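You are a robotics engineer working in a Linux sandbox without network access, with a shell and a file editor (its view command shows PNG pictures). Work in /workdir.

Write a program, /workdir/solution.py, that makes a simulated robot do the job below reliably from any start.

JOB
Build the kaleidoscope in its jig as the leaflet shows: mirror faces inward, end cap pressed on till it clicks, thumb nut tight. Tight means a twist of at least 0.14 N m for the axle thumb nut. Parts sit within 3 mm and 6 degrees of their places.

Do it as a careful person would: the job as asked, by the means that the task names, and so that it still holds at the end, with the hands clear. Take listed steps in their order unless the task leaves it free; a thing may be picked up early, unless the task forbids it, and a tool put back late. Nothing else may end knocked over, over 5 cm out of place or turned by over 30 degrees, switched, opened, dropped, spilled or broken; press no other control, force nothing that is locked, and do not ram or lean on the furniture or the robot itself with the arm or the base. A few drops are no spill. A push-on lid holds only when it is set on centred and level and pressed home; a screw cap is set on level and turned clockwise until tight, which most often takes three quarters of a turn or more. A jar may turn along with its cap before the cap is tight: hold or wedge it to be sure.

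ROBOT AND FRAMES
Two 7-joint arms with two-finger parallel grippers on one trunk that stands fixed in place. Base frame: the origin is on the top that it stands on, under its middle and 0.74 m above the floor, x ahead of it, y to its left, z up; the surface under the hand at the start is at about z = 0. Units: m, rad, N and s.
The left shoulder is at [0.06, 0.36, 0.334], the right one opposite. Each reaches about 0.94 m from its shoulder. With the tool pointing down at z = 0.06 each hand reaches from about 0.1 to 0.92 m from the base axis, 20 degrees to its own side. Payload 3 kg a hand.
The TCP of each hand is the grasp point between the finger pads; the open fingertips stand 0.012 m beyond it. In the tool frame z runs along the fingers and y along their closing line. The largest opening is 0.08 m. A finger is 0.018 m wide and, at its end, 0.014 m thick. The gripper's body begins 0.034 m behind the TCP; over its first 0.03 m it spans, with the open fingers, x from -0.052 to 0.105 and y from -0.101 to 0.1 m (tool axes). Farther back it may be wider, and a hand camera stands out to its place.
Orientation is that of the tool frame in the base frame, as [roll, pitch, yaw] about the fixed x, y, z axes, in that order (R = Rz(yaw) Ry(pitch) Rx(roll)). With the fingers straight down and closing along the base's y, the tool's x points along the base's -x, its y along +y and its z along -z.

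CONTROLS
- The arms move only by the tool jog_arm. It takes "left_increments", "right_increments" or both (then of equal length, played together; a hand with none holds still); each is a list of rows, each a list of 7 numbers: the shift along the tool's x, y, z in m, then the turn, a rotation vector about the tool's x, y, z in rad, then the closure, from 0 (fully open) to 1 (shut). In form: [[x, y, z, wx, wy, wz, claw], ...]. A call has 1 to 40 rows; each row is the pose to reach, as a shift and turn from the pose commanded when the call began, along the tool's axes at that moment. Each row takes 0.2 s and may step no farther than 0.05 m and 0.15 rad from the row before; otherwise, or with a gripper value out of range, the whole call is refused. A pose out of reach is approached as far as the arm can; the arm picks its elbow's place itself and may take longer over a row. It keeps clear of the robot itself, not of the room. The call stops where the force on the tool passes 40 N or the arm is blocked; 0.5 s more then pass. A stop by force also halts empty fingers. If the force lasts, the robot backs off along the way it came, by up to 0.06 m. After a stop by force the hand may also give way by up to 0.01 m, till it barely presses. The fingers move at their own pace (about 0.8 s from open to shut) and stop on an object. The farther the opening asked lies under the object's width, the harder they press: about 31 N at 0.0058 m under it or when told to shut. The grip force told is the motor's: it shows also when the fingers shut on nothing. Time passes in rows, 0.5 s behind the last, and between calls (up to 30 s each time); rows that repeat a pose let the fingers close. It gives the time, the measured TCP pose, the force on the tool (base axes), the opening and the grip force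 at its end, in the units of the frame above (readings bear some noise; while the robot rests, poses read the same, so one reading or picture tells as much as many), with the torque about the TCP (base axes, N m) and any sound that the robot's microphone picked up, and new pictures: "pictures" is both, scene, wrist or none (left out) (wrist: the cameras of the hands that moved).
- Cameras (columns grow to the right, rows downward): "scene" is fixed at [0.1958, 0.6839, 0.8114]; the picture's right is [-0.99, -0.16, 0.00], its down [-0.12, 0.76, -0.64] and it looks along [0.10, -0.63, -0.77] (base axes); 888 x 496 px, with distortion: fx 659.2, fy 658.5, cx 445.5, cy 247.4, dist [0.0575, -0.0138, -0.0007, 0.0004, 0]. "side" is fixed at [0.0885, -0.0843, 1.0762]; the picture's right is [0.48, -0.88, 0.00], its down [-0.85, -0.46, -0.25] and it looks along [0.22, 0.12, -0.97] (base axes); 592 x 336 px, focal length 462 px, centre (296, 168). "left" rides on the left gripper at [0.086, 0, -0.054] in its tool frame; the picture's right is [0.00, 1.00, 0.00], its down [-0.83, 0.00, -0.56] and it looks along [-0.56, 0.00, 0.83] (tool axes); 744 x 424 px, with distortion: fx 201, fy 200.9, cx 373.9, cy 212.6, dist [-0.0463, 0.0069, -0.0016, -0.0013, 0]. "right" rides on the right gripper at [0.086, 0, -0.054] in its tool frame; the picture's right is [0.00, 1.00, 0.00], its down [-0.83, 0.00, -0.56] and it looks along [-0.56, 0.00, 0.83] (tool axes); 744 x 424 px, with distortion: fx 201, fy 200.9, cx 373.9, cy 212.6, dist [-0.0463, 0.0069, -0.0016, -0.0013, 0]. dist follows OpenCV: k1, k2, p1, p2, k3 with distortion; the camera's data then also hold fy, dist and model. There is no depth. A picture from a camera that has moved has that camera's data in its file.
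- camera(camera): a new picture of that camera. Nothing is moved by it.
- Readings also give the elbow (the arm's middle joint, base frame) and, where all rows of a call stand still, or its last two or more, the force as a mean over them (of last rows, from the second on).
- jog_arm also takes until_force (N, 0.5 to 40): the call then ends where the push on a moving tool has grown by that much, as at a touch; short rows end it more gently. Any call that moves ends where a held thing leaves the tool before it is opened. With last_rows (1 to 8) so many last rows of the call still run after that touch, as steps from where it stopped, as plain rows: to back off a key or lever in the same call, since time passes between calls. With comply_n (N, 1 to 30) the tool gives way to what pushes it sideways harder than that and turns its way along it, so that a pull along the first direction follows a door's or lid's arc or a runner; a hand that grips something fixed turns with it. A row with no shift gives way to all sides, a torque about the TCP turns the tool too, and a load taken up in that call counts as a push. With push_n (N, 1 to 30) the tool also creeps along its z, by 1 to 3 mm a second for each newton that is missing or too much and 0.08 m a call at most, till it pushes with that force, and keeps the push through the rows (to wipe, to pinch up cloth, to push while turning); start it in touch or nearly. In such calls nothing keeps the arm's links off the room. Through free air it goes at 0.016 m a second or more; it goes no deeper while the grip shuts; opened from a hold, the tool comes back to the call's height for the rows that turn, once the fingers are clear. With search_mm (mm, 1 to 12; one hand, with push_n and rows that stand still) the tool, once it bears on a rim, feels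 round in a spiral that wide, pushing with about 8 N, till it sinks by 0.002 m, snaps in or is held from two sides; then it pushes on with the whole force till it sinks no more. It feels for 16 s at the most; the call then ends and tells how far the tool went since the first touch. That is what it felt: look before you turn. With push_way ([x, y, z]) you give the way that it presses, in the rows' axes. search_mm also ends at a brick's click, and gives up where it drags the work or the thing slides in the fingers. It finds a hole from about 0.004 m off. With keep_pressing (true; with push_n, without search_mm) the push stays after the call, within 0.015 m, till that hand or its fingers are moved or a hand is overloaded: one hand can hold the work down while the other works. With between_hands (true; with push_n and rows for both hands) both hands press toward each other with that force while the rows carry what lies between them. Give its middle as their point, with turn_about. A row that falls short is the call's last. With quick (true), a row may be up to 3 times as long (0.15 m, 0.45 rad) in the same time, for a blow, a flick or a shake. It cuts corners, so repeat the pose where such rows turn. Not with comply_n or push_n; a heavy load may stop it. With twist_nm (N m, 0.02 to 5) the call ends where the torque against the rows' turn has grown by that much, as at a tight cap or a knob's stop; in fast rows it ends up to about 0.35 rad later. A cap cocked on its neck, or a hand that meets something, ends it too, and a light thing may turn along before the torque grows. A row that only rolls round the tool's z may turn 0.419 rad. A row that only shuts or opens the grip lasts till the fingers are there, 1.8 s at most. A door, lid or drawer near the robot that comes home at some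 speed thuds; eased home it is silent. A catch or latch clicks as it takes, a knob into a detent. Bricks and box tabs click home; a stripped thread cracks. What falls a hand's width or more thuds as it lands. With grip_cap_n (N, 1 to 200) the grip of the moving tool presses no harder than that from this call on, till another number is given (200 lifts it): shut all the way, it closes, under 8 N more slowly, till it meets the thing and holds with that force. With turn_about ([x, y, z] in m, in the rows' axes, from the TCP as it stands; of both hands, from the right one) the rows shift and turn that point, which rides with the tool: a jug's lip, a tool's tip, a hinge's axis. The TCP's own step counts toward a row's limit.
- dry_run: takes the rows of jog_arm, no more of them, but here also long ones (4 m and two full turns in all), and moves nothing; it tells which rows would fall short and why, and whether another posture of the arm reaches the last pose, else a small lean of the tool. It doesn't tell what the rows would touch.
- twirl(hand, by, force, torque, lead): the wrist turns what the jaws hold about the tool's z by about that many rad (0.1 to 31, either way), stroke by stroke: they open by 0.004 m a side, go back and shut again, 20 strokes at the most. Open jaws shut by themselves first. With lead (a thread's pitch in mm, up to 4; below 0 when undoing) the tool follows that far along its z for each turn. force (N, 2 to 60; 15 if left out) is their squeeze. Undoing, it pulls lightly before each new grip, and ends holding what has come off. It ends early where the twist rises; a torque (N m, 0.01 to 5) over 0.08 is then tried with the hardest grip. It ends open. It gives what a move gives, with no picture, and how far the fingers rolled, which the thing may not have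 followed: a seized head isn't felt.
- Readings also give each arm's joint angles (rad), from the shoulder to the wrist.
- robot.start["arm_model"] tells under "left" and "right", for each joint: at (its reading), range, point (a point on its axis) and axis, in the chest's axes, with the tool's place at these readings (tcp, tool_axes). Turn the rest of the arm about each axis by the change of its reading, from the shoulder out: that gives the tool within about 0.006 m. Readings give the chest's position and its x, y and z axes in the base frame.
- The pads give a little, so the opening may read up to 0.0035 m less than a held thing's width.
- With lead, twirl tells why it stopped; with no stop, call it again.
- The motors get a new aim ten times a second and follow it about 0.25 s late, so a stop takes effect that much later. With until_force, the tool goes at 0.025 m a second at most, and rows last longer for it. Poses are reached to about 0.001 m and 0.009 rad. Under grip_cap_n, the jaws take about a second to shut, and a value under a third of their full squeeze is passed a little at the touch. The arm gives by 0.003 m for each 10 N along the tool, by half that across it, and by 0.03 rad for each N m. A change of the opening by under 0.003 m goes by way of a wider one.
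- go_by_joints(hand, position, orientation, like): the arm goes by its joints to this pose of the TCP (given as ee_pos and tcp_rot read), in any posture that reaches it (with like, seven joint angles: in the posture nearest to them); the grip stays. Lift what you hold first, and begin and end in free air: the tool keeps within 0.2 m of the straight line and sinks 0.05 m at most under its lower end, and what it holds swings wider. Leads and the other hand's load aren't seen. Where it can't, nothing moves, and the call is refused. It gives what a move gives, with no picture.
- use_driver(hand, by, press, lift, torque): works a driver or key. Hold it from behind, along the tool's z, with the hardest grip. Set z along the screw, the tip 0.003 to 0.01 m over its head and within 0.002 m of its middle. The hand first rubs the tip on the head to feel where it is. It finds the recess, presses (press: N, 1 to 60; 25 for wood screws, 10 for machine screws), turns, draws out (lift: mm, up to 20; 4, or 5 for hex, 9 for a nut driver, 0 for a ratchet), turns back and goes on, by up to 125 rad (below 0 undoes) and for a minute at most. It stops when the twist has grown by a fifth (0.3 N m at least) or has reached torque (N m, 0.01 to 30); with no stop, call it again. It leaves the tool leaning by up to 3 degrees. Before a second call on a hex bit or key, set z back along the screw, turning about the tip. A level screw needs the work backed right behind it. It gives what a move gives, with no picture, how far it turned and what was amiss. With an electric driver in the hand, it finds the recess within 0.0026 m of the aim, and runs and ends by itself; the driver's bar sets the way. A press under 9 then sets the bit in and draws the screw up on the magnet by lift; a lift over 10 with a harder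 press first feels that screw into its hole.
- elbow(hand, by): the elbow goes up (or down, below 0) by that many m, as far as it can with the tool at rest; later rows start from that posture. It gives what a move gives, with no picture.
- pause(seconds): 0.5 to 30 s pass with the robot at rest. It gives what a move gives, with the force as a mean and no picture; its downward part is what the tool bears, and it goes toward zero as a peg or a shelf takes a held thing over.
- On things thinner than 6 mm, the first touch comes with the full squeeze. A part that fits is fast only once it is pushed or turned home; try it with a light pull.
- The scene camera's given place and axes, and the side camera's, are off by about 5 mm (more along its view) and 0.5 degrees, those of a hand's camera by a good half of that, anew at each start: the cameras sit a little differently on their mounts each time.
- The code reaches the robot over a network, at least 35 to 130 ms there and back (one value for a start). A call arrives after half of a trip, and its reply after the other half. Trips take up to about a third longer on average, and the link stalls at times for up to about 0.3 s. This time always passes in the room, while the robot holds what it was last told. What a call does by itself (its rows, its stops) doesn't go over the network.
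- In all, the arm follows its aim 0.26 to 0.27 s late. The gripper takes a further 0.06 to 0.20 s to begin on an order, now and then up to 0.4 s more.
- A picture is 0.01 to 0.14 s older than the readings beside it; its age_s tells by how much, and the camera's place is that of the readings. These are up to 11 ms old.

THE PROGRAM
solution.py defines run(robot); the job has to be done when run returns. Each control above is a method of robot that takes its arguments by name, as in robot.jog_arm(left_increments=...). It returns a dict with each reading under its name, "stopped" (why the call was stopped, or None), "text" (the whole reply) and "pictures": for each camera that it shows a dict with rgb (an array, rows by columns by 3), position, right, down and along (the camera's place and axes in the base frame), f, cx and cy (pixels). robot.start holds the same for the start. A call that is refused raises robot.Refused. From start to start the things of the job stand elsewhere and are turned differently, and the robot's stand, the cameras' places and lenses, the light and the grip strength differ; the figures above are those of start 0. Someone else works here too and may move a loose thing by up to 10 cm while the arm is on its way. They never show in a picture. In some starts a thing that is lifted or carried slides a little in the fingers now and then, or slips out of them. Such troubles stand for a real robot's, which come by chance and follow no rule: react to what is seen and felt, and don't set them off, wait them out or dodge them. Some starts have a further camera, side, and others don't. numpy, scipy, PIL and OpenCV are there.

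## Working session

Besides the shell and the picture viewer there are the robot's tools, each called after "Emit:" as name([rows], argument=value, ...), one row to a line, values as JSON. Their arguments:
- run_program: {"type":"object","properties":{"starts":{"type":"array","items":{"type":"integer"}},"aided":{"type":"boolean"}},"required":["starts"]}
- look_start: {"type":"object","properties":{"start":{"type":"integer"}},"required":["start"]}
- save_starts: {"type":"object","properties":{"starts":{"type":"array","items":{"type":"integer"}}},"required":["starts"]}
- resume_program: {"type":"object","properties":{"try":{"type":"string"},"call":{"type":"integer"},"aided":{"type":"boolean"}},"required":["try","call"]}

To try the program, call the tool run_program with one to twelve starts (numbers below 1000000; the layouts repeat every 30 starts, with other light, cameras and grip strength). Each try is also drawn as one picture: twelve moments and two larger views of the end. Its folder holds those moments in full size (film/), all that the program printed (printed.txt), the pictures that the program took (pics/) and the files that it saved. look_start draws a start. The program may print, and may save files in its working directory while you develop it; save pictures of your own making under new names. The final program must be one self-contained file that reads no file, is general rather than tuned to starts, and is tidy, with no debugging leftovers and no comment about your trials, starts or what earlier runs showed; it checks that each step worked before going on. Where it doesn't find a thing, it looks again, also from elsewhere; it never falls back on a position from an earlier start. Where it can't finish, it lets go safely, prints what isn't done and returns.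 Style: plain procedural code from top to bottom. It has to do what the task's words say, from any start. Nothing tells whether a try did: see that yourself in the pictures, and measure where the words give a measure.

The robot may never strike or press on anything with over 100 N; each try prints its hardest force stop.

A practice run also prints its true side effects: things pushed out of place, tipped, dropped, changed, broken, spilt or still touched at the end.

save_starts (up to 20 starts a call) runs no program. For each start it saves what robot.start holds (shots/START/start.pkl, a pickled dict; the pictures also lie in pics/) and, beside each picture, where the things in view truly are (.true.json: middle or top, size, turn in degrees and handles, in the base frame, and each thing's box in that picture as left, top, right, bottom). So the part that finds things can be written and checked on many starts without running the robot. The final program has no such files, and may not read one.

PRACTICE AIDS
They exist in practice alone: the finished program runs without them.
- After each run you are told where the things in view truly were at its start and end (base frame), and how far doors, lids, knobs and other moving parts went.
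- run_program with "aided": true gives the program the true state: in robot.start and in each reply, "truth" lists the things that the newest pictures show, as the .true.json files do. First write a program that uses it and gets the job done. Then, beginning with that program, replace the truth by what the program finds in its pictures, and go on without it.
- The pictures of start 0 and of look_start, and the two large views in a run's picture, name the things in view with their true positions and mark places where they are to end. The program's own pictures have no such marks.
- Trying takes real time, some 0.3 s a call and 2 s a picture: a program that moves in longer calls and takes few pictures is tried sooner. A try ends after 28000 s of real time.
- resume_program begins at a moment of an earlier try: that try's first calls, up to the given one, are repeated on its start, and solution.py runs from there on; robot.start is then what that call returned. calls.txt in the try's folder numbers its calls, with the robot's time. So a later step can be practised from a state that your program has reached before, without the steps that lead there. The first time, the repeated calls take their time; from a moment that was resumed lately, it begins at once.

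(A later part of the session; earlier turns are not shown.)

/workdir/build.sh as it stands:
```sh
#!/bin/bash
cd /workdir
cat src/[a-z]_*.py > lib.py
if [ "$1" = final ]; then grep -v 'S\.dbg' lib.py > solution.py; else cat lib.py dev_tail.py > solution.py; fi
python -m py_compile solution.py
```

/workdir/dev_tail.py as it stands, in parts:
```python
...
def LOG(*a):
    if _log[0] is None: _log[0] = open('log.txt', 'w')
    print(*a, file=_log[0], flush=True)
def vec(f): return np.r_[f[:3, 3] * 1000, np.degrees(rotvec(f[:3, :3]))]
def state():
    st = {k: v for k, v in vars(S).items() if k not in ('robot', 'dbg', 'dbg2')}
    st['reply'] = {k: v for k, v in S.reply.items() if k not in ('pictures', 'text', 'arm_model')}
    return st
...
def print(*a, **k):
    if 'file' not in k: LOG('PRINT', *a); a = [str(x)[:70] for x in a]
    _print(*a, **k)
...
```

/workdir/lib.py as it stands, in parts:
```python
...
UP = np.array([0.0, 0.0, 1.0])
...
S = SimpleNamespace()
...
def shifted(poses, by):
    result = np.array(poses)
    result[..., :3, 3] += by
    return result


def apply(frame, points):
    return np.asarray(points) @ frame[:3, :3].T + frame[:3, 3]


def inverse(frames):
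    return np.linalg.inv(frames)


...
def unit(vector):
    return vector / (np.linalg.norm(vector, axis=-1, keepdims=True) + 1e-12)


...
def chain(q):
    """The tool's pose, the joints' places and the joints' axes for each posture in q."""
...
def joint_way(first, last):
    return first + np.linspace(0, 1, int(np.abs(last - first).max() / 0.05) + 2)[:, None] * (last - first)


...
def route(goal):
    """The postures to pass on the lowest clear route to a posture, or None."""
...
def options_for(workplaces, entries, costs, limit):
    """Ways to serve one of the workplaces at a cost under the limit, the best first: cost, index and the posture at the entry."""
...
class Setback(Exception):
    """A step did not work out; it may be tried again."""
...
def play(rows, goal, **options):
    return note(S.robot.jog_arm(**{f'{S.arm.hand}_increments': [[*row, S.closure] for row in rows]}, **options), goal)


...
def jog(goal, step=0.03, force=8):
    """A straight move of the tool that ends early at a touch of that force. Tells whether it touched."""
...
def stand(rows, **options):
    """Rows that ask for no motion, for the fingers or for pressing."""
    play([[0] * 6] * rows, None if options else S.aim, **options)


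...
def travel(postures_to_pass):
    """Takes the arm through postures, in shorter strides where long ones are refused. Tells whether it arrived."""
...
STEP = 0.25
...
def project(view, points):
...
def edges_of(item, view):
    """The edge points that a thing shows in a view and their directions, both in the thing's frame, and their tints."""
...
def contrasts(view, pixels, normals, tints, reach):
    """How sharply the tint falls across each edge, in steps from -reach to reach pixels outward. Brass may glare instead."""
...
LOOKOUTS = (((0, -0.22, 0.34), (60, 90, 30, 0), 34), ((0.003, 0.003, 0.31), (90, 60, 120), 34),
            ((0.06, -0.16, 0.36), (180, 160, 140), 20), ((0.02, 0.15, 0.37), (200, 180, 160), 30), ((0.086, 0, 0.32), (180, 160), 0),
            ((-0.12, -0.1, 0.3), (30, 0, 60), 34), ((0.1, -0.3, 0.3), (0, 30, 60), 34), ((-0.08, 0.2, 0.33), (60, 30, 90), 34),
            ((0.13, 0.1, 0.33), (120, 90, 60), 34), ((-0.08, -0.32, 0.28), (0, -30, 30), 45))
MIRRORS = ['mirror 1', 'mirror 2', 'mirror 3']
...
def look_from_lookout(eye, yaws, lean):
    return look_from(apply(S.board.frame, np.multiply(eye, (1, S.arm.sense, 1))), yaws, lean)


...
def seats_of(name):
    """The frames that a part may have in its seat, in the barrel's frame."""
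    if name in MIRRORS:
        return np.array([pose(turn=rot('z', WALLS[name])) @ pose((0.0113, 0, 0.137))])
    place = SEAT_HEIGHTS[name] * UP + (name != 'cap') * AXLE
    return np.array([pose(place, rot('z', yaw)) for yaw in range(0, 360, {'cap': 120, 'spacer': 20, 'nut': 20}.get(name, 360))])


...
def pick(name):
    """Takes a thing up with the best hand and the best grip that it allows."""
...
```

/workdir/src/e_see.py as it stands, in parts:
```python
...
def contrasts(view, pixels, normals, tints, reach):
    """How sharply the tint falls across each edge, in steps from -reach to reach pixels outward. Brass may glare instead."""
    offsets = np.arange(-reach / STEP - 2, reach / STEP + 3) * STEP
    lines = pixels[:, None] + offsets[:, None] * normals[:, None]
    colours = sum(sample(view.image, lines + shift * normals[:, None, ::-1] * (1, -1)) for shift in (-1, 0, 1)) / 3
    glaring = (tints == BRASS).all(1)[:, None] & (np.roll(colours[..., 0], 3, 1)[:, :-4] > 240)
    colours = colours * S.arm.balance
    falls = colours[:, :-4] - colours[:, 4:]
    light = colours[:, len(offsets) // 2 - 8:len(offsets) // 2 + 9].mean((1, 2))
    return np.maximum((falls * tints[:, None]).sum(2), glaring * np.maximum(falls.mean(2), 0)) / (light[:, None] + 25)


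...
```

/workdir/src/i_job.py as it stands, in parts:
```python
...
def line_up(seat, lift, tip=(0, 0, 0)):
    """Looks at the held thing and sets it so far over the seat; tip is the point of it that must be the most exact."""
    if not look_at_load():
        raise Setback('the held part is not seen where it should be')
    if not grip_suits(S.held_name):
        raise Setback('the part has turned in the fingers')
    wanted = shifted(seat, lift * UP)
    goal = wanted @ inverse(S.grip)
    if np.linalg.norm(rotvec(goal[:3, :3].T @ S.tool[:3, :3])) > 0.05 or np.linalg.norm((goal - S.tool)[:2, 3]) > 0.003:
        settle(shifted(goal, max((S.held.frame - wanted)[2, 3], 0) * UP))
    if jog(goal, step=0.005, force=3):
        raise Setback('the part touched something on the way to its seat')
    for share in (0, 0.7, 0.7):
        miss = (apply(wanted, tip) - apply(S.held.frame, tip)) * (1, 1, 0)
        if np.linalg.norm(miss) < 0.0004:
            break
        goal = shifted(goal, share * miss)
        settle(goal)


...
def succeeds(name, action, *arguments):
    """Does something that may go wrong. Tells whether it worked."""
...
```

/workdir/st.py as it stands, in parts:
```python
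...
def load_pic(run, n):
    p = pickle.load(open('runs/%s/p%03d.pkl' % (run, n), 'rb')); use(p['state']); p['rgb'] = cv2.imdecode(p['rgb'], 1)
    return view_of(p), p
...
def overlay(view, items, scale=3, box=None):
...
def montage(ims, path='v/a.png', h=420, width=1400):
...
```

```bash
cd /workdir && cat runs/035_start15/log.txt | sed -e 's/  */ /g' | cut -c1-230
```

```text
=== STEP survey after call 0
> park
 1 go_L t3/3 [532.4 536.6 405.2] [-0.38 -0.17 0.02 2.07 -0.01 1.25 -0.35] w79.9 F [0.5, -0.1, 0.8] 0.01 
 2 go_L t4/6 [281.7 746.2 405.6] [-1.01 -0.35 -0.03 2.25 -0.01 1.25 -1.04] w79.9 F [0.1, -0.8, -0.3] 0.01 
 3 go_R t6/8 [391.5 -49.9 377. ] [ 0.29 -0.01 0.3 1.95 0.33 1.71 0.56] w79.9 F [-0.2, -0.9, -0.5] -0.03 
 5 PIC 1 drift [ 0.1 -0.2 0. ]
 fit board 0.94 458 moved [ 4.39 -3.76 0. 0. 0. -0.16] at [ 314.39 -123.76 0. ] mount [ 5.15 -1.64 2.86 -0.17 0.2 0.09]
 6 go_R t10/16 [ 334.1 -307.9 247.2] [ 0.25 -0.42 0.16 2.72 -0.3 1.33 -0.52] w79.9 F [-0.6, -0.2, 0.0] 0.01 
 8 PIC 2 drift [ 0.1 -0.1 -0.3]
 9 go_R t13/21 [317.1 -79.5 216.8] [ 0.78 -0.04 0.2 2.41 -0.33 1.29 -0.42] w79.9 F [-0.2, 0.2, -1.1] -0.06 
 11 PIC 3 drift [ 0. -0.2 0. ]
 12 go_R t17/28 [ 326.2 -244.3 280. ] [ 1.07 -0.97 -0.49 2.95 -0.82 1.21 -1.32] w79.9 F [0.2, -0.3, 0.3] 0.0 
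 14 PIC 4 drift [0.1 0.1 0.2]
 15 go_R t20/34 [289.8 9.7 280.2] [ 0.88 -0.41 0.18 2.75 -0.62 0.46 -1.92] w79.9 F [-0.1, 0.5, -0.2] 0.01 
 17 PIC 5 drift [ 0.3 0.1 -0.4]
 18 go_R t23/40 [ 314.8 -124.2 266. ] [ 0.74 -0.55 0. 2.79 0. 0.9 -2.4 ] w79.9 F [0.5, 0.3, -0.4] -0.04 
 20 PIC 6 drift [ 0.1 0.2 -0.1]
 fit board 1.00 1969 moved [ 5.08 -6.16 0. 0. 0. 0.18] at [ 319.45 -129.94 0. ] mount [-0.8 1.99 2.18 -0.25 0.27 -0.08]
 fit board 0.93 2622 moved [0.01 0.06 0. 0. 0. 0.02] at [ 319.46 -129.88 0. ] mount [-0.86 1.91 2.03 -0.27 0.27 -0.1 ]
 find red wheel True 0.97 1 (array([ 242.74, -402.05, 12. ]), 0)
 find green wheel True 0.89 1 (array([ 198.42, -160.71, 12. ]), 0)
 find cap True 0.93 2 (array([416. , -80.51, 12. ]), 0)
 find nut True 0.85 10 (array([ 128.23, -436.48, 12.3 ]), 90)
 find spacer True 0.97 1 (array([174.43, -70.79, 12. ]), 0)
=== STEP mirror 1 after call 20
> pick mirror 1
 effort mirror 1 right 1.62
 effort mirror 1 left 1.01
> park
 21 go_R t33/58 [ 455.1 -205.1 610.1] [ 0.37 -0.72 0. 2.24 0.01 1. -1.6 ] w79.9 F [0.3, 0.4, -0.2] 0.02 
 22 go_R t35/61 [ 306. -360.8 938.2] [-0.01 -0.9 0. 1.7 0.01 1.1 -0.81] w79.9 F [-0.6, 0.2, -0.4] 0.01 
 23 go_L t38/66 [494.3 408.2 322. ] [-0.17 -0.14 0.08 2.22 -0.05 1.36 -0.59] w79.9 F [-0.5, 0.6, 1.0] 0.03 
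 24 go_L t41/69 [339.2 55.2 246.6] [ 0.7 0.07 0.17 2.19 -0.1 1.48 -0.13] w79.9 F [0.1, 0.5, -0.4] 0.0 
 26 PIC 7 drift [ 0.9 -0.1 0.6]
 27 go_L t44/75 [ 322.1 -173.6 217.6] [ 1.08 0.62 0.14 1.45 -0.28 1.65 -0.29] w79.9 F [0.6, -1.2, -0.4] -0.01 
 29 PIC 8 drift [ 0.1 0.2 -0.1]
 30 go_L t48/82 [340.6 -87.2 274. ] [ 0.95 0.1 0.16 2.08 -0.32 1.17 -1.09] w79.9 F [-0.5, 0.0, 0.3] 0.04 
 31 go_L t50/84 [317. 30. 279.3] [ 0.83 -0.41 0.15 2.7 -0.37 0.68 -1.9 ] w79.9 F [-0.5, 0.0, -0.1] 0.01 
 33 PIC 9 drift [ 0. -0.3 0. ]
 34 go_L t54/91 [ 295. -264. 280.] [ 1.13 0.29 0.16 1.92 -0.72 0.73 -1.72] w79.9 F [0.1, 0.0, 0.0] -0.02 
 36 PIC 10 drift [0.2 0.3 0.2]
 37 go_L t57/96 [ 319.5 -130. 266.3] [ 0.89 0.09 0.2 2.13 -0.03 0.92 -2.04] w79.9 F [0.5, -0.3, -0.1] -0.02 
 39 PIC 11 drift [ 0. 0. -0.1]
 fit board 1.00 2062 moved [0. 0. 0. 0. 0. 0.] at [ 319.46 -129.88 0. ] mount [-0.4 -2.14 -0.72 -0.04 -0.17 0.14]
 fit board 0.94 2773 moved [0. 0. 0. 0. 0. 0.] at [ 319.46 -129.88 0. ] mount [-0.38 -2.23 -0.92 -0.05 -0.17 0.15]
 40 jogL t61/104 [ 319.5 -130. 266.2] [ 0.89 0.1 0.2 2.13 -0.03 0.92 -2.04] w43.9 F [0.2, 0.1, 0.1] 0.0 
 41 go_L t63/107 [299.1 0. 199.2] [ 0.83 -0.17 0.21 2.7 -0.77 0.5 -1.44] w43.9 F [-0.8, 0.2, 0.1] -0.02 
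 43 PIC 12 drift [ 0.1 -0.1 0. ]
 fit mirror 0.99 67 moved [-2.16 -0.04 -0. -0.02 -1.13 -0.01] at [297.25 0.01 138.2 ] 
 44 jogL t67/113 [297.2 -0.4 167.1] [ 0.79 -0.07 0.23 2.68 -0.96 0.46 -1.26] w43.9 F [-0.1, -1.0, 0.4] 0.0 {'until_force': 4} 
 46 PIC 13 drift [-0.1 0. 0. ]
 fit mirror 0.98 93 moved [-0.15 0.04 -0.02 0.18 -0.51 -0.44] at [297.1 0.06 138.17] 
 47 jogL t70/118 [297.9 0.2 140.6] [ 0.78 0.02 0.23 2.66 -1.12 0.44 -1.12] w43.9 F [-0.7, -0.3, 0.2] -0.02 {'until_force': 4} 
 48 jogL t72/124 [297.9 0.2 140.5] [ 0.78 0.02 0.23 2.66 -1.12 0.44 -1.12] w31.5 F [0.4, -0.4, -0.5] 0.01 
 49 jogL t75/131 [296.4 0. 199.4] [ 0.82 -0.17 0.23 2.7 -0.81 0.51 -1.4 ] w31.5 F [-1.0, -0.1, -0.4] 0.0 {'until_force': 10} 
> carry_to_seat mirror 1 0.125
 50 go_L t77/137 [ 331.9 -130.1 424.5] [ 0.9 -0.11 0.26 2.03 -0.42 1.08 -1.8 ] w31.3 F [-0.4, 1.0, -0.9] -0.03 
 51 go_L t78/139 [ 331.8 -130.4 364.5] [ 0.89 -0.07 0.27 2.13 -0.47 0.95 -1.73] w31.3 F [0.4, 0.7, 0.5] 0.01 
 52 go_L t79/141 [ 331.9 -129.8 313.7] [ 0.88 -0.02 0.27 2.2 -0.53 0.84 -1.66] w31.3 F [0.0, 0.2, -0.2] 0.04 
 53 go_L t80/142 [ 332.5 -129.9 263.8] [ 0.87 0.06 0.27 2.24 -0.62 0.75 -1.56] w31.3 F [0.4, 0.5, 0.5] -0.02 
> line_up 0.111
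 55 PIC 14 drift [-0.1 0.1 0.3]
 truth mirror strip [0.332, -0.13, 0.195] -90.0 0 [0.134, 0.256]
 fit mirror 0.90 162 moved [-0.64 -0.04 0.03 0.32 -1.09 1.07] at [ 330.9 -129.85 261.83] 
 fit mirror 0.91 163 moved [-0.7 -0.05 -0.04 0.36 -1.08 1.33] at [ 330.84 -129.86 261.76] 
 fit mirror 0.94 150 moved [-0.14 0.11 -5.61 0.1 -0.15 0.54] at [ 331.39 -129.72 256.19] 
 56 jogL t83/150 [ 333.1 -131.6 252. ] [ 0.87 0.08 0.27 2.24 -0.62 0.72 -1.57] w31.3 F [0.2, 0.7, 0.5] 0.01 {'until_force': 3} STOP stopped in row 4 (left hand): touch
PRINT mirror 1: the part touched something on the way to its seat
> get_clear
 57 jogL t84/154 [ 333.1 -131.6 252. ] [ 0.87 0.08 0.27 2.24 -0.62 0.72 -1.57] w31.3 F [-0.1, -0.1, 0.9] -0.03 
 58 jogL t88/162 [ 332.3 -130.6 331.1] [ 0.86 -0.04 0.29 2.18 -0.48 0.87 -1.72] w31.3 F [0.0, -0.1, 0.1] -0.01 {'until_force': 12} 
> carry_to_seat mirror 1 0.125
 59 go_L t89/165 [ 331.9 -130.5 380.8] [ 0.87 -0.08 0.29 2.1 -0.43 0.98 -1.78] w31.3 F [0.7, 0.5, -0.4] 0.03 
 60 go_L t90/167 [ 332.8 -129.9 364.1] [ 0.86 -0.07 0.29 2.13 -0.45 0.94 -1.76] w31.3 F [0.8, 0.4, -1.1] -0.01 
 61 go_L t91/169 [ 332.4 -129.9 314.1] [ 0.85 -0.02 0.29 2.2 -0.51 0.84 -1.69] w31.3 F [0.0, 0.2, -0.2] 0.06 
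 62 go_L t92/171 [ 332.8 -130.1 264.6] [ 0.84 0.06 0.29 2.24 -0.59 0.74 -1.6 ] w31.3 F [-0.3, 1.3, 1.3] 0.02 
> line_up 0.111
 64 PIC 15 drift [0. 0.1 0. ]
 truth mirror strip [0.331, -0.13, 0.196] -91.0 1 [0.135, 0.257]
 fit mirror 0.98 160 moved [-0.52 0.22 0.48 -0.46 0.34 0.53] at [ 330.74 -129.8 262.83] 
 65 jogL t95/177 [ 333.4 -130.2 250. ] [ 0.84 0.09 0.29 2.24 -0.63 0.72 -1.58] w31.3 F [0.0, 0.8, 0.1] 0.0 {'until_force': 3} 
 66 jogL t96/180 [ 333.5 -130.3 249.2] [ 0.84 0.09 0.29 2.24 -0.63 0.72 -1.57] w31.3 F [-0.5, 0.2, 0.8] 0.01 {'until_force': 2.5} STOP stopped in row 3 (left hand): touch
 67 jogL t97/183 [ 332.7 -129.8 257.2] [ 0.84 0.07 0.29 2.24 -0.62 0.74 -1.59] w31.3 F [0.6, -0.4, 0.3] -0.01 {'until_force': 8} 
> line_up 0.111
 69 PIC 16 drift [ 0. 0. -0.1]
 truth mirror strip [0.331, -0.129, 0.188] -91.0 1 [0.127, 0.249]
 fit mirror 0.89 160 moved [ 0.65 -0.06 -0.09 0.25 0.14 0.76] at [ 331.3 -129.64 255.24] 
 fit mirror 0.88 161 moved [ 0.73 -0.1 0.02 0.28 0.2 1.04] at [ 331.38 -129.67 255.34] 
 fit mirror 0.88 161 moved [ 0.77 -0.11 0.1 0.3 0.18 1.04] at [ 331.42 -129.68 255.42] 
 70 jogL t100/191 [ 330.6 -130.1 248.8] [ 0.84 0.08 0.29 2.26 -0.64 0.7 -1.57] w31.3 F [-0.1, -0.8, 0.4] 0.01 {'until_force': 3} STOP stopped in row 3 (left hand): touch
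PRINT mirror 1: the part touched something on the way to its seat
> get_clear
 71 jogL t101/194 [ 330.6 -130.1 248.8] [ 0.84 0.08 0.29 2.26 -0.64 0.7 -1.57] w31.3 F [0.5, 1.0, 1.0] -0.01 
 72 jogL t106/203 [ 329.5 -129.9 339. ] [ 0.84 -0.06 0.31 2.19 -0.48 0.87 -1.74] w31.3 F [-0.3, -0.5, 0.3] 0.0 {'until_force': 12} 
> put_down
 74 PIC 17 drift [ 0. 0. -0.1]
 truth mirror strip [0.328, -0.13, 0.27] -92.0 1 [0.209, 0.331]
 fit mirror 0.83 169 moved [ 0.15 0.15 0.03 -0.13 -0.14 -1.03] at [ 328.26 -129.59 337.06] 
 fit mirror 0.97 165 moved [ 0.74 0.13 -4.39 -0.18 0.76 -1.9 ] at [ 328.85 -129.63 332.64] 
 fit mirror 0.98 161 moved [ 0.6 0.14 -5.55 -0.19 0.83 -2.06] at [ 328.71 -129.63 331.48] 
```

```bash
cd /workdir && cat > t3.py <<'E'
from st import *
ims=[]
for n in (14,15,16):
    v,p=load_pic('035_start15',n)
    ims.append(overlay(v,[S.held],3,(270,100,480,424)))
montage(ims,h=800,width=1600)
E
python t3.py
```

```text
(no output)
```

View /workdir/v/a.png

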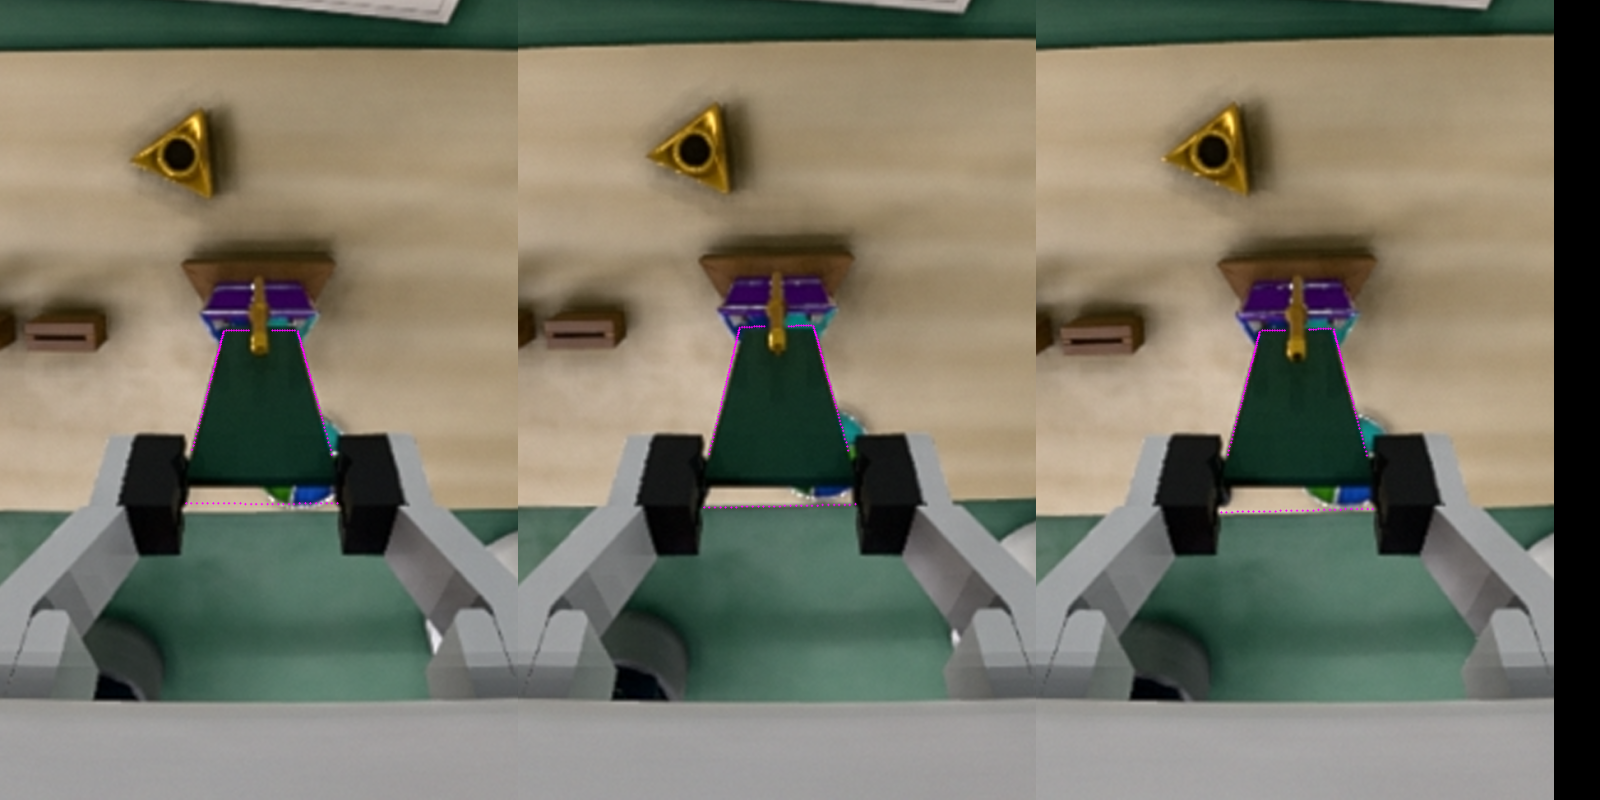

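```bash
cd /workdir && cat > t3.py <<'E'
from st import *
v,p=load_pic('035_start15',15)
it=S.held
pts,ways,tints=edges_of(it,v)
top=pts[:,2]>-0.001
px=project(v,apply(it.frame,pts)); n=unit(project(v,apply(it.frame,pts+1e-4*ways))-px)[:,::-1]*(-1,1)
c=contrasts(v,px,n,tints,12)
print(top.sum(), n[top][5])
np.set_printoptions(precision=2)
for i in np.flatnonzero(top)[[3,10,15]]: print(c[i][::2])
x,y=px[top][5].astype(int); print(v.image[y-12:y+8,x].astype(int).T)
E
python t3.py
```

```text
29 [0.02 1.  ]
[0.   0.   0.   0.   0.06 0.21 0.48 0.73 0.92 0.88 0.48 0.03 0.   0.   0.01 0.03 0.03 0.02 0.06 0.04 0.   0.   0.   0.   0.   0.   0.   0.04 0.06 0.02 0.02 0.02 0.02 0.02 0.01 0.01 0.01 0.   0.01 0.02 0.01 0.01 0.01
 0.01 0.   0.   0.   0.01 0.  ]
[0.   0.   0.   0.   0.   0.07 0.3  0.6  0.85 0.95 0.72 0.25 0.   0.   0.   0.   0.02 0.02 0.02 0.04 0.   0.   0.   0.   0.   0.   0.04 0.07 0.06 0.03 0.01 0.01 0.01 0.01 0.02 0.03 0.03 0.02 0.02 0.02 0.01 0.   0.
 0.   0.   0.   0.   0.   0.  ]
[0.   0.   0.   0.   0.   0.01 0.12 0.38 0.64 0.8  0.74 0.42 0.06 0.   0.02 0.01 0.03 0.06 0.08 0.08 0.01 0.   0.   0.   0.   0.   0.   0.07 0.04 0.03 0.01 0.01 0.01 0.01 0.01 0.01 0.01 0.02 0.01 0.01 0.01 0.   0.
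 0.   0.   0.01 0.02 0.02 0.01]
[[ 10   4   0   0  32 114 202 204 203 206 209 207 162  78  65  68  71  75  76  80]
 [ 33  22   8   3  28 102 185 184 183 186 191 193 159  89  87  95  99 102 103 107]
 [ 22  14   3   0  16  84 162 159 159 161 166 170 140  75  75  84  88  90  91  95]]
```

```bash
cd /workdir && cat bench.py && python bench.py 2>&1 | tail -22 && python - <<'E'
p='src/e_see.py'; s=open(p).read()
s=s.replace("""    return np.maximum((falls * tints[:, None]).sum(2), glaring * np.maximum(falls.mean(2), 0)) / (light[:, None] + 25)
""","""    tinted = (falls * tints[:, None]).sum(2)
    # The camera sharpens its pictures, which draws a faint reversed edge on each side of a strong one.
    tinted -= 0.12 * np.maximum(maximum_filter1d(-tinted, 25), 0)
    return np.maximum(tinted, glaring * np.maximum(falls.mean(2), 0)) / (light[:, None] + 25)
""")
open(p,'w').write(s)
E
./build.sh; python bench.py 2>&1 | tail -22
```

```text
from st import *
import lib,glob,pickle,copy
WORD={'red wheel':'red','green wheel':'green','cap':'cap','nut':'nut','spacer':'spacer'}
def cases(name,mounts=pickle.load(open('mounts2.pkl','rb'))):
    out=[]
    for run in mounts:
        for n in range(1,len(glob.glob('runs/%s/p*.pkl'%run))+1):
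            p=pickle.load(open('runs/%s/p%03d.pkl'%(run,n),'rb'))
            t=[t for t in p['truth'] or [] if WORD[name] in t['name']]
            if not t or t[0]['tilt']>1: continue
            t=t[0]; c=np.array(t['centre'])
            held=bool(p['state']['held']) and p['state']['held'].kind==name
            d=np.linalg.norm(c-p['position'])
            out.append((run,n,held,d,t))
    return out
def truth_frame(name,t):
    c=np.array(t['centre']); R=rot('z',t['yaw']+90)
    if name=='cap': c=c+R@[.0083,0,0]
    z=c[2]-PARTS[name].height/2
    if abs(z-.012)<.001: z=.012
    return pose((c[0],c[1],z),R)
MOUNTS=pickle.load(open('mounts2.pkl','rb'))
_cache={}
def setup(run,n,name,t):
    if (run,n) not in _cache:
        p=pickle.load(open('runs/%s/p%03d.pkl'%(run,n),'rb')); _cache[run,n]=p
        if n<=6: st=pickle.load(open('runs/%s/state_mirror_1.pkl'%run,'rb'))[0]; p['state'].update(board=st['board'],things=st['things'],balance=st['balance'])
    p=dict(_cache[run,n]); use(p['state']); p['rgb']=cv2.imdecode(p['rgb'],1); view=view_of(p); S.arm.mount=MOUNTS[run][0]
    S.things=dict(S.things); S.things.pop(name,None)
    if S.held and S.held.kind==name: S.held=None
    return view,thing(name,truth_frame(name,t),(1,1,0,0,0,3*(name=='cap')))
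def score(name,cs,size=2,verbose=False):
    rng=np.random.default_rng(0); rows=[]
    for run,n,held,d,t in cs:
        view,it=setup(run,n,name,t); f=it.frame
        it.frame=shifted(f,np.r_[rng.normal(size=2)*size*.7*MM,0])
        sh,c=fit([view],[it],[size*it.doubt])
        e=(it.frame-f)[:3,3]*1000; away=unit((f[:3,3]-eye_of(view))*(1,1,0))
        if c>=12: rows.append((sh,e@away,e@np.cross(UP,away),c))
        if verbose and c>=12 and (sh<.7 or np.linalg.norm(e)>1.3): print('  ',run,n,'%.2f'%d,np.array(rows[-1]))
    r=np.array(rows)
    return 'n%d share %.2f min5%% %.2f | along %.2f±%.2f across %.2f±%.2f max %.1f'%(len(r),r[:,0].mean(),np.percentile(r[:,0],5),r[:,1].mean(),r[:,1].std(),r[:,2].mean(),r[:,2].std(),np.abs(r[:,1:3]).max())
if __name__=='__main__':
    allc={name:cases(name) for name in PARTS}; pickle.dump(allc,open('cases.pkl','wb'))
    for name,cs in allc.items():
        print(name,'near ',score(name,[c for c in cs if not c[2] and c[3]<.19 and c[4]['centre'][2]<.05]))
        print(name,'far  ',score(name,[c for c in cs if not c[2] and c[1]<=6 and c[3]<.42]))
        print(name,'held ',score(name,[c for c in cs if c[2]]))
red wheel near  n21 share 0.96 min5% 0.92 | along 0.05±0.41 across -0.13±0.23 max 1.2
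red wheel far   n37 share 0.98 min5% 0.94 | along 0.19±0.58 across 0.17±0.40 max 1.4
red wheel held  n7 share 0.88 min5% 0.84 | along 0.01±0.43 across 0.02±0.19 max 0.6
green wheel near  n28 share 0.93 min5% 0.88 | along 0.07±0.36 across 0.16±0.19 max 0.8
green wheel far   n41 share 0.97 min5% 0.91 | along 0.42±0.53 across 0.02±0.51 max 1.5
green wheel held  n5 share 0.88 min5% 0.81 | along 0.69±0.49 across -0.05±0.23 max 1.5
cap near  n27 share 0.96 min5% 0.87 | along 0.10±0.39 across -0.11±0.52 max 1.2
cap far   n43 share 0.96 min5% 0.86 | along 0.52±0.76 across 0.14±0.87 max 2.5
cap held  n20 share 0.95 min5% 0.84 | along 0.72±0.47 across -0.06±0.41 max 1.4
nut near  n30 share 0.93 min5% 0.61 | along 0.13±0.30 across -0.06±0.32 max 1.0
nut far   n44 share 0.99 min5% 0.91 | along 0.15±0.53 across 0.02±0.33 max 1.6
nut held  n4 share 0.93 min5% 0.84 | along 1.47±0.48 across 0.07±0.34 max 2.2
spacer near  n20 share 1.00 min5% 1.00 | along 0.27±0.37 across 0.02±0.19 max 1.2
spacer far   n35 share 0.99 min5% 0.97 | along 0.30±0.38 across 0.10±0.41 max 1.0
spacer held  n11 share 1.00 min5% 0.99 | along 0.61±0.58 across -0.06±0.22 max 1.4
red wheel near  n21 share 0.96 min5% 0.92 | along 0.06±0.41 across -0.12±0.23 max 1.2
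red wheel far   n37 share 0.98 min5% 0.92 | along 0.18±0.57 across 0.17±0.39 max 1.4
red wheel held  n7 share 0.88 min5% 0.85 | along 0.02±0.44 across 0.02±0.19 max 0.6
green wheel near  n28 share 0.93 min5% 0.88 | along 0.07±0.36 across 0.15±0.19 max 0.7
green wheel far   n41 share 0.97 min5% 0.91 | along 0.42±0.52 across 0.02±0.50 max 1.5
green wheel held  n5 share 0.87 min5% 0.79 | along 0.68±0.49 across -0.05±0.23 max 1.5
cap near  n27 share 0.96 min5% 0.88 | along 0.10±0.39 across -0.11±0.54 max 1.2
cap far   n43 share 0.96 min5% 0.87 | along 0.54±0.76 across 0.13±0.87 max 2.5
cap held  n20 share 0.95 min5% 0.84 | along 0.72±0.47 across -0.06±0.41 max 1.4
nut near  n30 share 0.93 min5% 0.59 | along 0.13±0.31 across -0.06±0.32 max 1.0
nut far   n44 share 0.99 min5% 0.92 | along 0.16±0.53 across -0.02±0.38 max 1.4
nut held  n4 share 0.93 min5% 0.84 | along 1.47±0.49 across 0.07±0.35 max 2.2
spacer near  n20 share 1.00 min5% 1.00 | along 0.27±0.37 across 0.02±0.19 max 1.2
spacer far   n35 share 0.99 min5% 0.96 | along 0.29±0.37 across 0.11±0.41 max 1.0
spacer held  n11 share 1.00 min5% 0.99 | along 0.60±0.58 across -0.07±0.22 max 1.4
```

```bash
cd /workdir && python - <<'E'
p='src/i_job.py'; s=open(p).read()
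s=s.replace("""    if jog(goal, step=0.005, force=3):
        raise Setback('the part touched something on the way to its seat')
""","""    if jog(goal, step=0.005, force=3):
        # It has met the work too soon, so it hangs lower in the fingers than it seemed to.
        S.grip = inverse(S.tool) @ shifted(S.held.frame, max((wanted - S.held.frame)[2, 3] - 0.005, -0.01) * UP)
        raise Setback('the part touched something on the way to its seat')
""")
open(p,'w').write(s)
E
cat > x_drop.py <<'E'
rng = np.random.default_rng(int(abs(robot_seed)) if 'robot_seed' in globals() else os.getpid())
def drop(name):
    pick(name)
    seats = S.things['barrel'].frame @ seats_of(name)
    works = seats @ inverse(S.grip)
    q = options_for(works, shifted(works, 0.125 * UP), np.zeros(1), np.inf)[0][2]
    way = [S.q] + route(q)
    path = np.concatenate([joint_way(a, b)[:-1] for a, b in zip(way, way[1:])])
    tools = chain(path)[0]; d = np.r_[0, np.cumsum(np.linalg.norm(np.diff(tools[:, :3, 3], axis=0), axis=1))]
    k = min(int(np.searchsorted(d, rng.uniform(-0.04, min(d[-1] - .03, 0.3)))), len(path) - 2)
    if k: travel([w for w in way[1:] if np.abs(path[:k] - w).max(1).min() < 1e-6] + [path[k]])
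    direction = unit((inverse(tools[k]) @ tools[k + 1])[:3, 3]) * (k > 0)
    LOG('DROP at', vec(S.tool)[:3], k, d[k])
    S.held = S.held_name = None; S.closure = 0.45
    play([[*(direction * 0.02 * i), 0, 0, 0] for i in (1, 2, 3)], None)
    stand(5)
    jog(shifted(S.aim, 0.05 * UP))
def looks(_):
    for lookout in LOOKOUTS[:5] + LOOKOUTS[7:9]: look_from_lookout(*lookout)
    S.robot.camera(camera='scene')
def attempt(name, step):
    LOG('=== STEP', name, 'after call', _n[0]); pickle.dump((state(), _n[0]), open('state_%s.pkl' % name.replace(' ', '_'), 'wb'))
    succeeds(name, step, name); succeeds(name, get_clear); return True
STEPS = [('survey', survey), *[(name, drop) for name in MIRRORS], ('looks', looks), ('end', lambda _: None)]
E
echo '{"exp":"x_drop.py"}' > dev.json; ./build.sh
```

```text
(no output)
```

Emit:
run_program(starts=[0,1,2,4,7,8,10,13], aided=true)

```text
start 0: the program ran to its end; ended at 168 s after 108 calls; force stops 0; side effects: none; picture: runs/036_start0/film.png
truly, at the start (base frame, m): mirror strip middle [0.299, 0.2, 0.077], turned -90.0 degrees; mirror strip middle [0.299, 0.265, 0.077], turned -90.0 degrees; mirror strip middle [0.299, 0.33, 0.077], turned -90.0 degrees; red colour wheel middle [0.404, -0.181, 0.019], turned -122.0 degrees; green colour wheel middle [0.243, -0.295, 0.018], turned 57.0 degrees; black spacer middle [0.408, 0.086, 0.017], turned 41.0 degrees; brass end cap middle [0.352, 0.173, 0.024], turned -109.0 degrees; axle thumb nut middle [0.245, 0.033, 0.019], turned 123.0 degrees; kaleidoscope leaflet middle [0.622, 0.023, 0.133], turned -88.0 degrees; kaleidoscope barrel middle [0.317, 0.07, 0.106], turned -90.0 degrees; kaleidoscope work board middle [0.32, 0.07, 0.021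], turned -90.0 degrees
truly, at the end (base frame, m): mirror strip middle [0.327, -0.118, 0.013], turned -139.0 degrees; mirror strip middle [0.26, 0.182, 0.013], turned -156.0 degrees; mirror strip middle [0.25, 0.213, 0.016], turned -10.0 degrees; red colour wheel middle [0.404, -0.181, 0.019], turned -122.0 degrees; green colour wheel middle [0.243, -0.295, 0.018], turned 57.0 degrees; black spacer middle [0.408, 0.086, 0.017], turned 41.0 degrees; brass end cap middle [0.352, 0.173, 0.024], turned -109.0 degrees; axle thumb nut middle [0.245, 0.033, 0.019], turned 123.0 degrees; label middle [0.249, 0.8, 0.075], turned -90.0 degrees; label feeder middle [0.286, 0.8, 0.038], turned -90.0 degrees
The kaleidoscope is built.

start 1: the program ran to its end; ended at 149 s after 103 calls; force stops 0; side effects: none; picture: runs/036_start1/film.png
truly, at the start (base frame, m): mirror strip middle [0.349, 0.05, 0.077], turned -90.0 degrees; mirror strip middle [0.349, 0.115, 0.077], turned -90.0 degrees; mirror strip middle [0.349, 0.18, 0.077], turned -90.0 degrees; red colour wheel middle [0.492, -0.363, 0.019], turned -83.0 degrees; green colour wheel middle [0.254, -0.079, 0.019], turned 43.0 degrees; black spacer middle [0.317, -0.21, 0.017], turned -14.0 degrees; brass end cap middle [0.453, -0.023, 0.024], turned 16.0 degrees; axle thumb nut middle [0.248, -0.371, 0.019], turned -89.0 degrees; kaleidoscope leaflet middle [0.657, -0.103, 0.133], turned -89.0 degrees; kaleidoscope barrel middle [0.367, -0.08, 0.106], turned -90.0 degrees; kaleidoscope work board middle [0.37, -0.08, 0.021], turned -90.0 degrees
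truly, at the end (base frame, m): mirror strip middle [0.345, 0.01, 0.013], turned -90.0 degrees; mirror strip middle [0.322, 0.078, 0.033], turned -100.0 degrees; mirror strip middle [0.274, 0.153, 0.013], turned 91.0 degrees; red colour wheel middle [0.492, -0.363, 0.019], turned -83.0 degrees; green colour wheel middle [0.254, -0.079, 0.019], turned 43.0 degrees; black spacer middle [0.317, -0.21, 0.017], turned -14.0 degrees; brass end cap middle [0.453, -0.023, 0.024], turned 16.0 degrees; axle thumb nut middle [0.248, -0.371, 0.019], turned -89.0 degrees; label middle [0.299, 0.65, 0.075], turned -90.0 degrees; label feeder middle [0.336, 0.65, 0.038], turned -90.0 degrees
The kaleidoscope is built.

start 2: the program ran to its end; ended at 149 s after 102 calls; force stops 0; side effects: none; picture: runs/036_start2/film.png
truly, at the start (base frame, m): mirror strip middle [0.349, 0.1, 0.077], turned -90.0 degrees; mirror strip middle [0.349, 0.165, 0.077], turned -90.0 degrees; mirror strip middle [0.349, 0.23, 0.077], turned -90.0 degrees; red colour wheel middle [0.264, -0.315, 0.019], turned 144.0 degrees; green colour wheel middle [0.383, -0.214, 0.019], turned 86.0 degrees; black spacer middle [0.312, -0.09, 0.017], turned 32.0 degrees; brass end cap middle [0.241, 0.111, 0.024], turned -140.0 degrees; axle thumb nut middle [0.429, -0.005, 0.019], turned 150.0 degrees; kaleidoscope leaflet middle [0.669, -0.036, 0.133], turned -89.0 degrees; kaleidoscope barrel middle [0.367, -0.03, 0.106], turned -90.0 degrees
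truly, at the end (base frame, m): mirror strip middle [0.29, 0.093, 0.038], turned -92.0 degrees; mirror strip middle [0.331, 0.101, 0.042], turned -89.0 degrees; mirror strip middle [0.306, 0.24, 0.013], turned -174.0 degrees; red colour wheel middle [0.264, -0.315, 0.019], turned 144.0 degrees; green colour wheel middle [0.383, -0.214, 0.019], turned 86.0 degrees; brass end cap middle [0.241, 0.111, 0.024], turned -140.0 degrees; axle thumb nut middle [0.429, -0.005, 0.019], turned 150.0 degrees; label middle [0.299, 0.7, 0.075], turned -90.0 degrees; label feeder middle [0.336, 0.7, 0.038], turned -90.0 degrees
The kaleidoscope is built.

start 4: the program ran to its end; ended at 154 s after 103 calls; force stops 0; side effects: none; picture: runs/036_start4/film.png
truly, at the start (base frame, m): mirror strip middle [0.349, 0.15, 0.077], turned -90.0 degrees; mirror strip middle [0.349, 0.215, 0.077], turned -90.0 degrees; mirror strip middle [0.349, 0.28, 0.077], turned -90.0 degrees; red colour wheel middle [0.282, -0.135, 0.019], turned 48.0 degrees; green colour wheel middle [0.489, -0.104, 0.019], turned 147.0 degrees; black spacer middle [0.447, -0.317, 0.017], turned 10.0 degrees; brass end cap middle [0.416, 0.197, 0.024], turned -63.0 degrees; axle thumb nut middle [0.451, -0.017, 0.019], turned 89.0 degrees; kaleidoscope leaflet middle [0.677, 0.002, 0.133], turned -93.0 degrees; kaleidoscope barrel middle [0.367, 0.02, 0.106], turned -90.0 degrees; kaleidoscope work board middle [0.37, 0.02, 0.021], turned -90.0 degrees
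truly, at the end (base frame, m): mirror strip middle [0.401, 0.091, 0.027], turned 49.0 degrees; mirror strip middle [0.495, 0.154, 0.013], turned 79.0 degrees; mirror strip middle [0.296, 0.249, 0.013], turned -156.0 degrees; red colour wheel middle [0.282, -0.135, 0.019], turned 48.0 degrees; green colour wheel middle [0.489, -0.104, 0.019], turned 147.0 degrees; black spacer middle [0.447, -0.317, 0.017], turned 10.0 degrees; brass end cap middle [0.415, 0.197, 0.024], turned -64.0 degrees; axle thumb nut middle [0.451, -0.017, 0.019], turned 89.0 degrees; label middle [0.299, 0.75, 0.075], turned -90.0 degrees; label feeder middle [0.336, 0.75, 0.038], turned -90.0 degrees
The kaleidoscope is built.

start 7: the program ran to its end; ended at 152 s after 100 calls; force stops 0; side effects: none; picture: runs/036_start7/film.png
truly, at the start (base frame, m): mirror strip middle [0.349, 0.0, 0.077], turned -90.0 degrees; mirror strip middle [0.349, 0.065, 0.077], turned -90.0 degrees; mirror strip middle [0.349, 0.13, 0.077], turned -90.0 degrees; red colour wheel middle [0.42, -0.318, 0.019], turned 59.0 degrees; green colour wheel middle [0.258, -0.329, 0.019], turned 122.0 degrees; black spacer middle [0.217, -0.035, 0.017], turned -25.0 degrees; brass end cap middle [0.257, -0.205, 0.024], turned -6.0 degrees; axle thumb nut middle [0.27, -0.475, 0.019], turned 88.0 degrees; kaleidoscope barrel middle [0.367, -0.13, 0.106], turned -90.0 degrees; kaleidoscope leaflet middle [0.689, -0.215, 0.133], turned -90.0 degrees; kaleidoscope work board middle [0.37, -0.13, 0.021], turned -90.0 degrees
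truly, at the end (base frame, m): mirror strip middle [0.313, -0.053, 0.013], turned -79.0 degrees; mirror strip middle [0.279, 0.067, 0.013], turned -90.0 degrees; mirror strip middle [0.321, 0.006, 0.032], turned -50.0 degrees; red colour wheel middle [0.42, -0.318, 0.019], turned 59.0 degrees; green colour wheel middle [0.258, -0.329, 0.019], turned 122.0 degrees; black spacer middle [0.217, -0.035, 0.017], turned -25.0 degrees; brass end cap middle [0.257, -0.205, 0.024], turned -6.0 degrees; axle thumb nut middle [0.27, -0.475, 0.019], turned 88.0 degrees; label feeder middle [0.336, 0.6, 0.038], turned -90.0 degrees
The kaleidoscope is built.

start 8: the program ran to its end; ended at 151 s after 101 calls; force stops 0; side effects: none; picture: runs/036_start8/film.png
truly, at the start (base frame, m): mirror strip middle [0.349, 0.05, 0.077], turned -90.0 degrees; mirror strip middle [0.349, 0.115, 0.077], turned -90.0 degrees; mirror strip middle [0.349, 0.18, 0.077], turned -90.0 degrees; red colour wheel middle [0.293, -0.438, 0.019], turned -140.0 degrees; green colour wheel middle [0.257, -0.181, 0.019], turned -60.0 degrees; black spacer middle [0.45, -0.14, 0.017], turned -162.0 degrees; brass end cap middle [0.301, 0.003, 0.024], turned -165.0 degrees; axle thumb nut middle [0.418, -0.396, 0.019], turned 81.0 degrees; kaleidoscope leaflet middle [0.657, -0.081, 0.133], turned -87.0 degrees; kaleidoscope barrel middle [0.367, -0.08, 0.106], turned -90.0 degrees; kaleidoscope work board middle [0.37, -0.08, 0.021], turned -90.0 degrees
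truly, at the end (base frame, m): mirror strip middle [0.375, -0.285, 0.028], turned -167.0 degrees; mirror strip middle [0.331, 0.037, 0.039], turned -65.0 degrees; mirror strip middle [0.352, 0.18, 0.077], turned -90.0 degrees; red colour wheel middle [0.293, -0.438, 0.019], turned -140.0 degrees; green colour wheel middle [0.257, -0.181, 0.019], turned -60.0 degrees; black spacer middle [0.45, -0.14, 0.017], turned -162.0 degrees; brass end cap middle [0.301, 0.003, 0.024], turned -165.0 degrees; axle thumb nut middle [0.418, -0.396, 0.019], turned 81.0 degrees; label middle [0.298, 0.65, 0.075], turned -90.0 degrees; label feeder middle [0.336, 0.65, 0.038], turned -90.0 degrees
The kaleidoscope is built.

start 10: the program ran to its end; ended at 156 s after 106 calls; force stops 0; side effects: none; picture: runs/036_start10/film.png
truly, at the start (base frame, m): mirror strip middle [0.299, 0.15, 0.077], turned -90.0 degrees; mirror strip middle [0.299, 0.215, 0.077], turned -90.0 degrees; mirror strip middle [0.299, 0.28, 0.077], turned -90.0 degrees; red colour wheel middle [0.422, 0.063, 0.019], turned 92.0 degrees; green colour wheel middle [0.394, -0.104, 0.019], turned -172.0 degrees; brass end cap middle [0.213, 0.093, 0.024], turned -21.0 degrees; axle thumb nut middle [0.214, 0.023, 0.019], turned 74.0 degrees; kaleidoscope leaflet middle [0.607, 0.098, 0.133], turned -91.0 degrees; kaleidoscope barrel middle [0.317, 0.02, 0.106], turned -90.0 degrees; kaleidoscope work board middle [0.32, 0.02, 0.021], turned -90.0 degrees; label feeder middle [0.286, 0.75, 0.038], turned -90.0 degrees
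truly, at the end (base frame, m): mirror strip middle [0.334, 0.1, 0.017], turned 109.0 degrees; mirror strip middle [0.382, 0.096, 0.016], turned -14.0 degrees; mirror strip middle [0.237, 0.235, 0.013], turned -24.0 degrees; red colour wheel middle [0.422, 0.063, 0.019], turned 91.0 degrees; green colour wheel middle [0.394, -0.104, 0.019], turned -172.0 degrees; brass end cap middle [0.213, 0.093, 0.024], turned -21.0 degrees; axle thumb nut middle [0.214, 0.023, 0.019], turned 74.0 degrees; label feeder middle [0.286, 0.75, 0.038], turned -90.0 degrees
The kaleidoscope is built.

start 13: the program ran to its end; ended at 145 s after 98 calls; force stops 0; side effects: none; picture: runs/036_start13/film.png
truly, at the start (base frame, m): mirror strip middle [0.349, 0.0, 0.077], turned -90.0 degrees; mirror strip middle [0.349, 0.065, 0.077], turned -90.0 degrees; mirror strip middle [0.349, 0.13, 0.077], turned -90.0 degrees; red colour wheel middle [0.47, -0.451, 0.019], turned 137.0 degrees; green colour wheel middle [0.323, -0.221, 0.019], turned -169.0 degrees; black spacer middle [0.218, -0.396, 0.017], turned 125.0 degrees; brass end cap middle [0.232, -0.089, 0.024], turned -77.0 degrees; axle thumb nut middle [0.294, -0.469, 0.019], turned 34.0 degrees; kaleidoscope leaflet middle [0.68, -0.035, 0.133], turned -88.0 degrees; kaleidoscope barrel middle [0.367, -0.13, 0.106], turned -90.0 degrees; kaleidoscope work board middle [0.37, -0.13, 0.021], turned -90.0 degrees
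truly, at the end (base frame, m): mirror strip middle [0.476, -0.085, 0.013], turned -73.0 degrees; mirror strip middle [0.278, -0.131, 0.013], turned 128.0 degrees; mirror strip middle [0.395, 0.115, 0.013], turned 10.0 degrees; red colour wheel middle [0.47, -0.451, 0.019], turned 137.0 degrees; green colour wheel middle [0.323, -0.221, 0.019], turned -169.0 degrees; black spacer middle [0.218, -0.396, 0.017], turned 125.0 degrees; brass end cap middle [0.232, -0.089, 0.024], turned -77.0 degrees; axle thumb nut middle [0.294, -0.469, 0.019], turned 34.0 degrees; label feeder middle [0.336, 0.6, 0.038], turned -90.0 degrees
The kaleidoscope is built.
```

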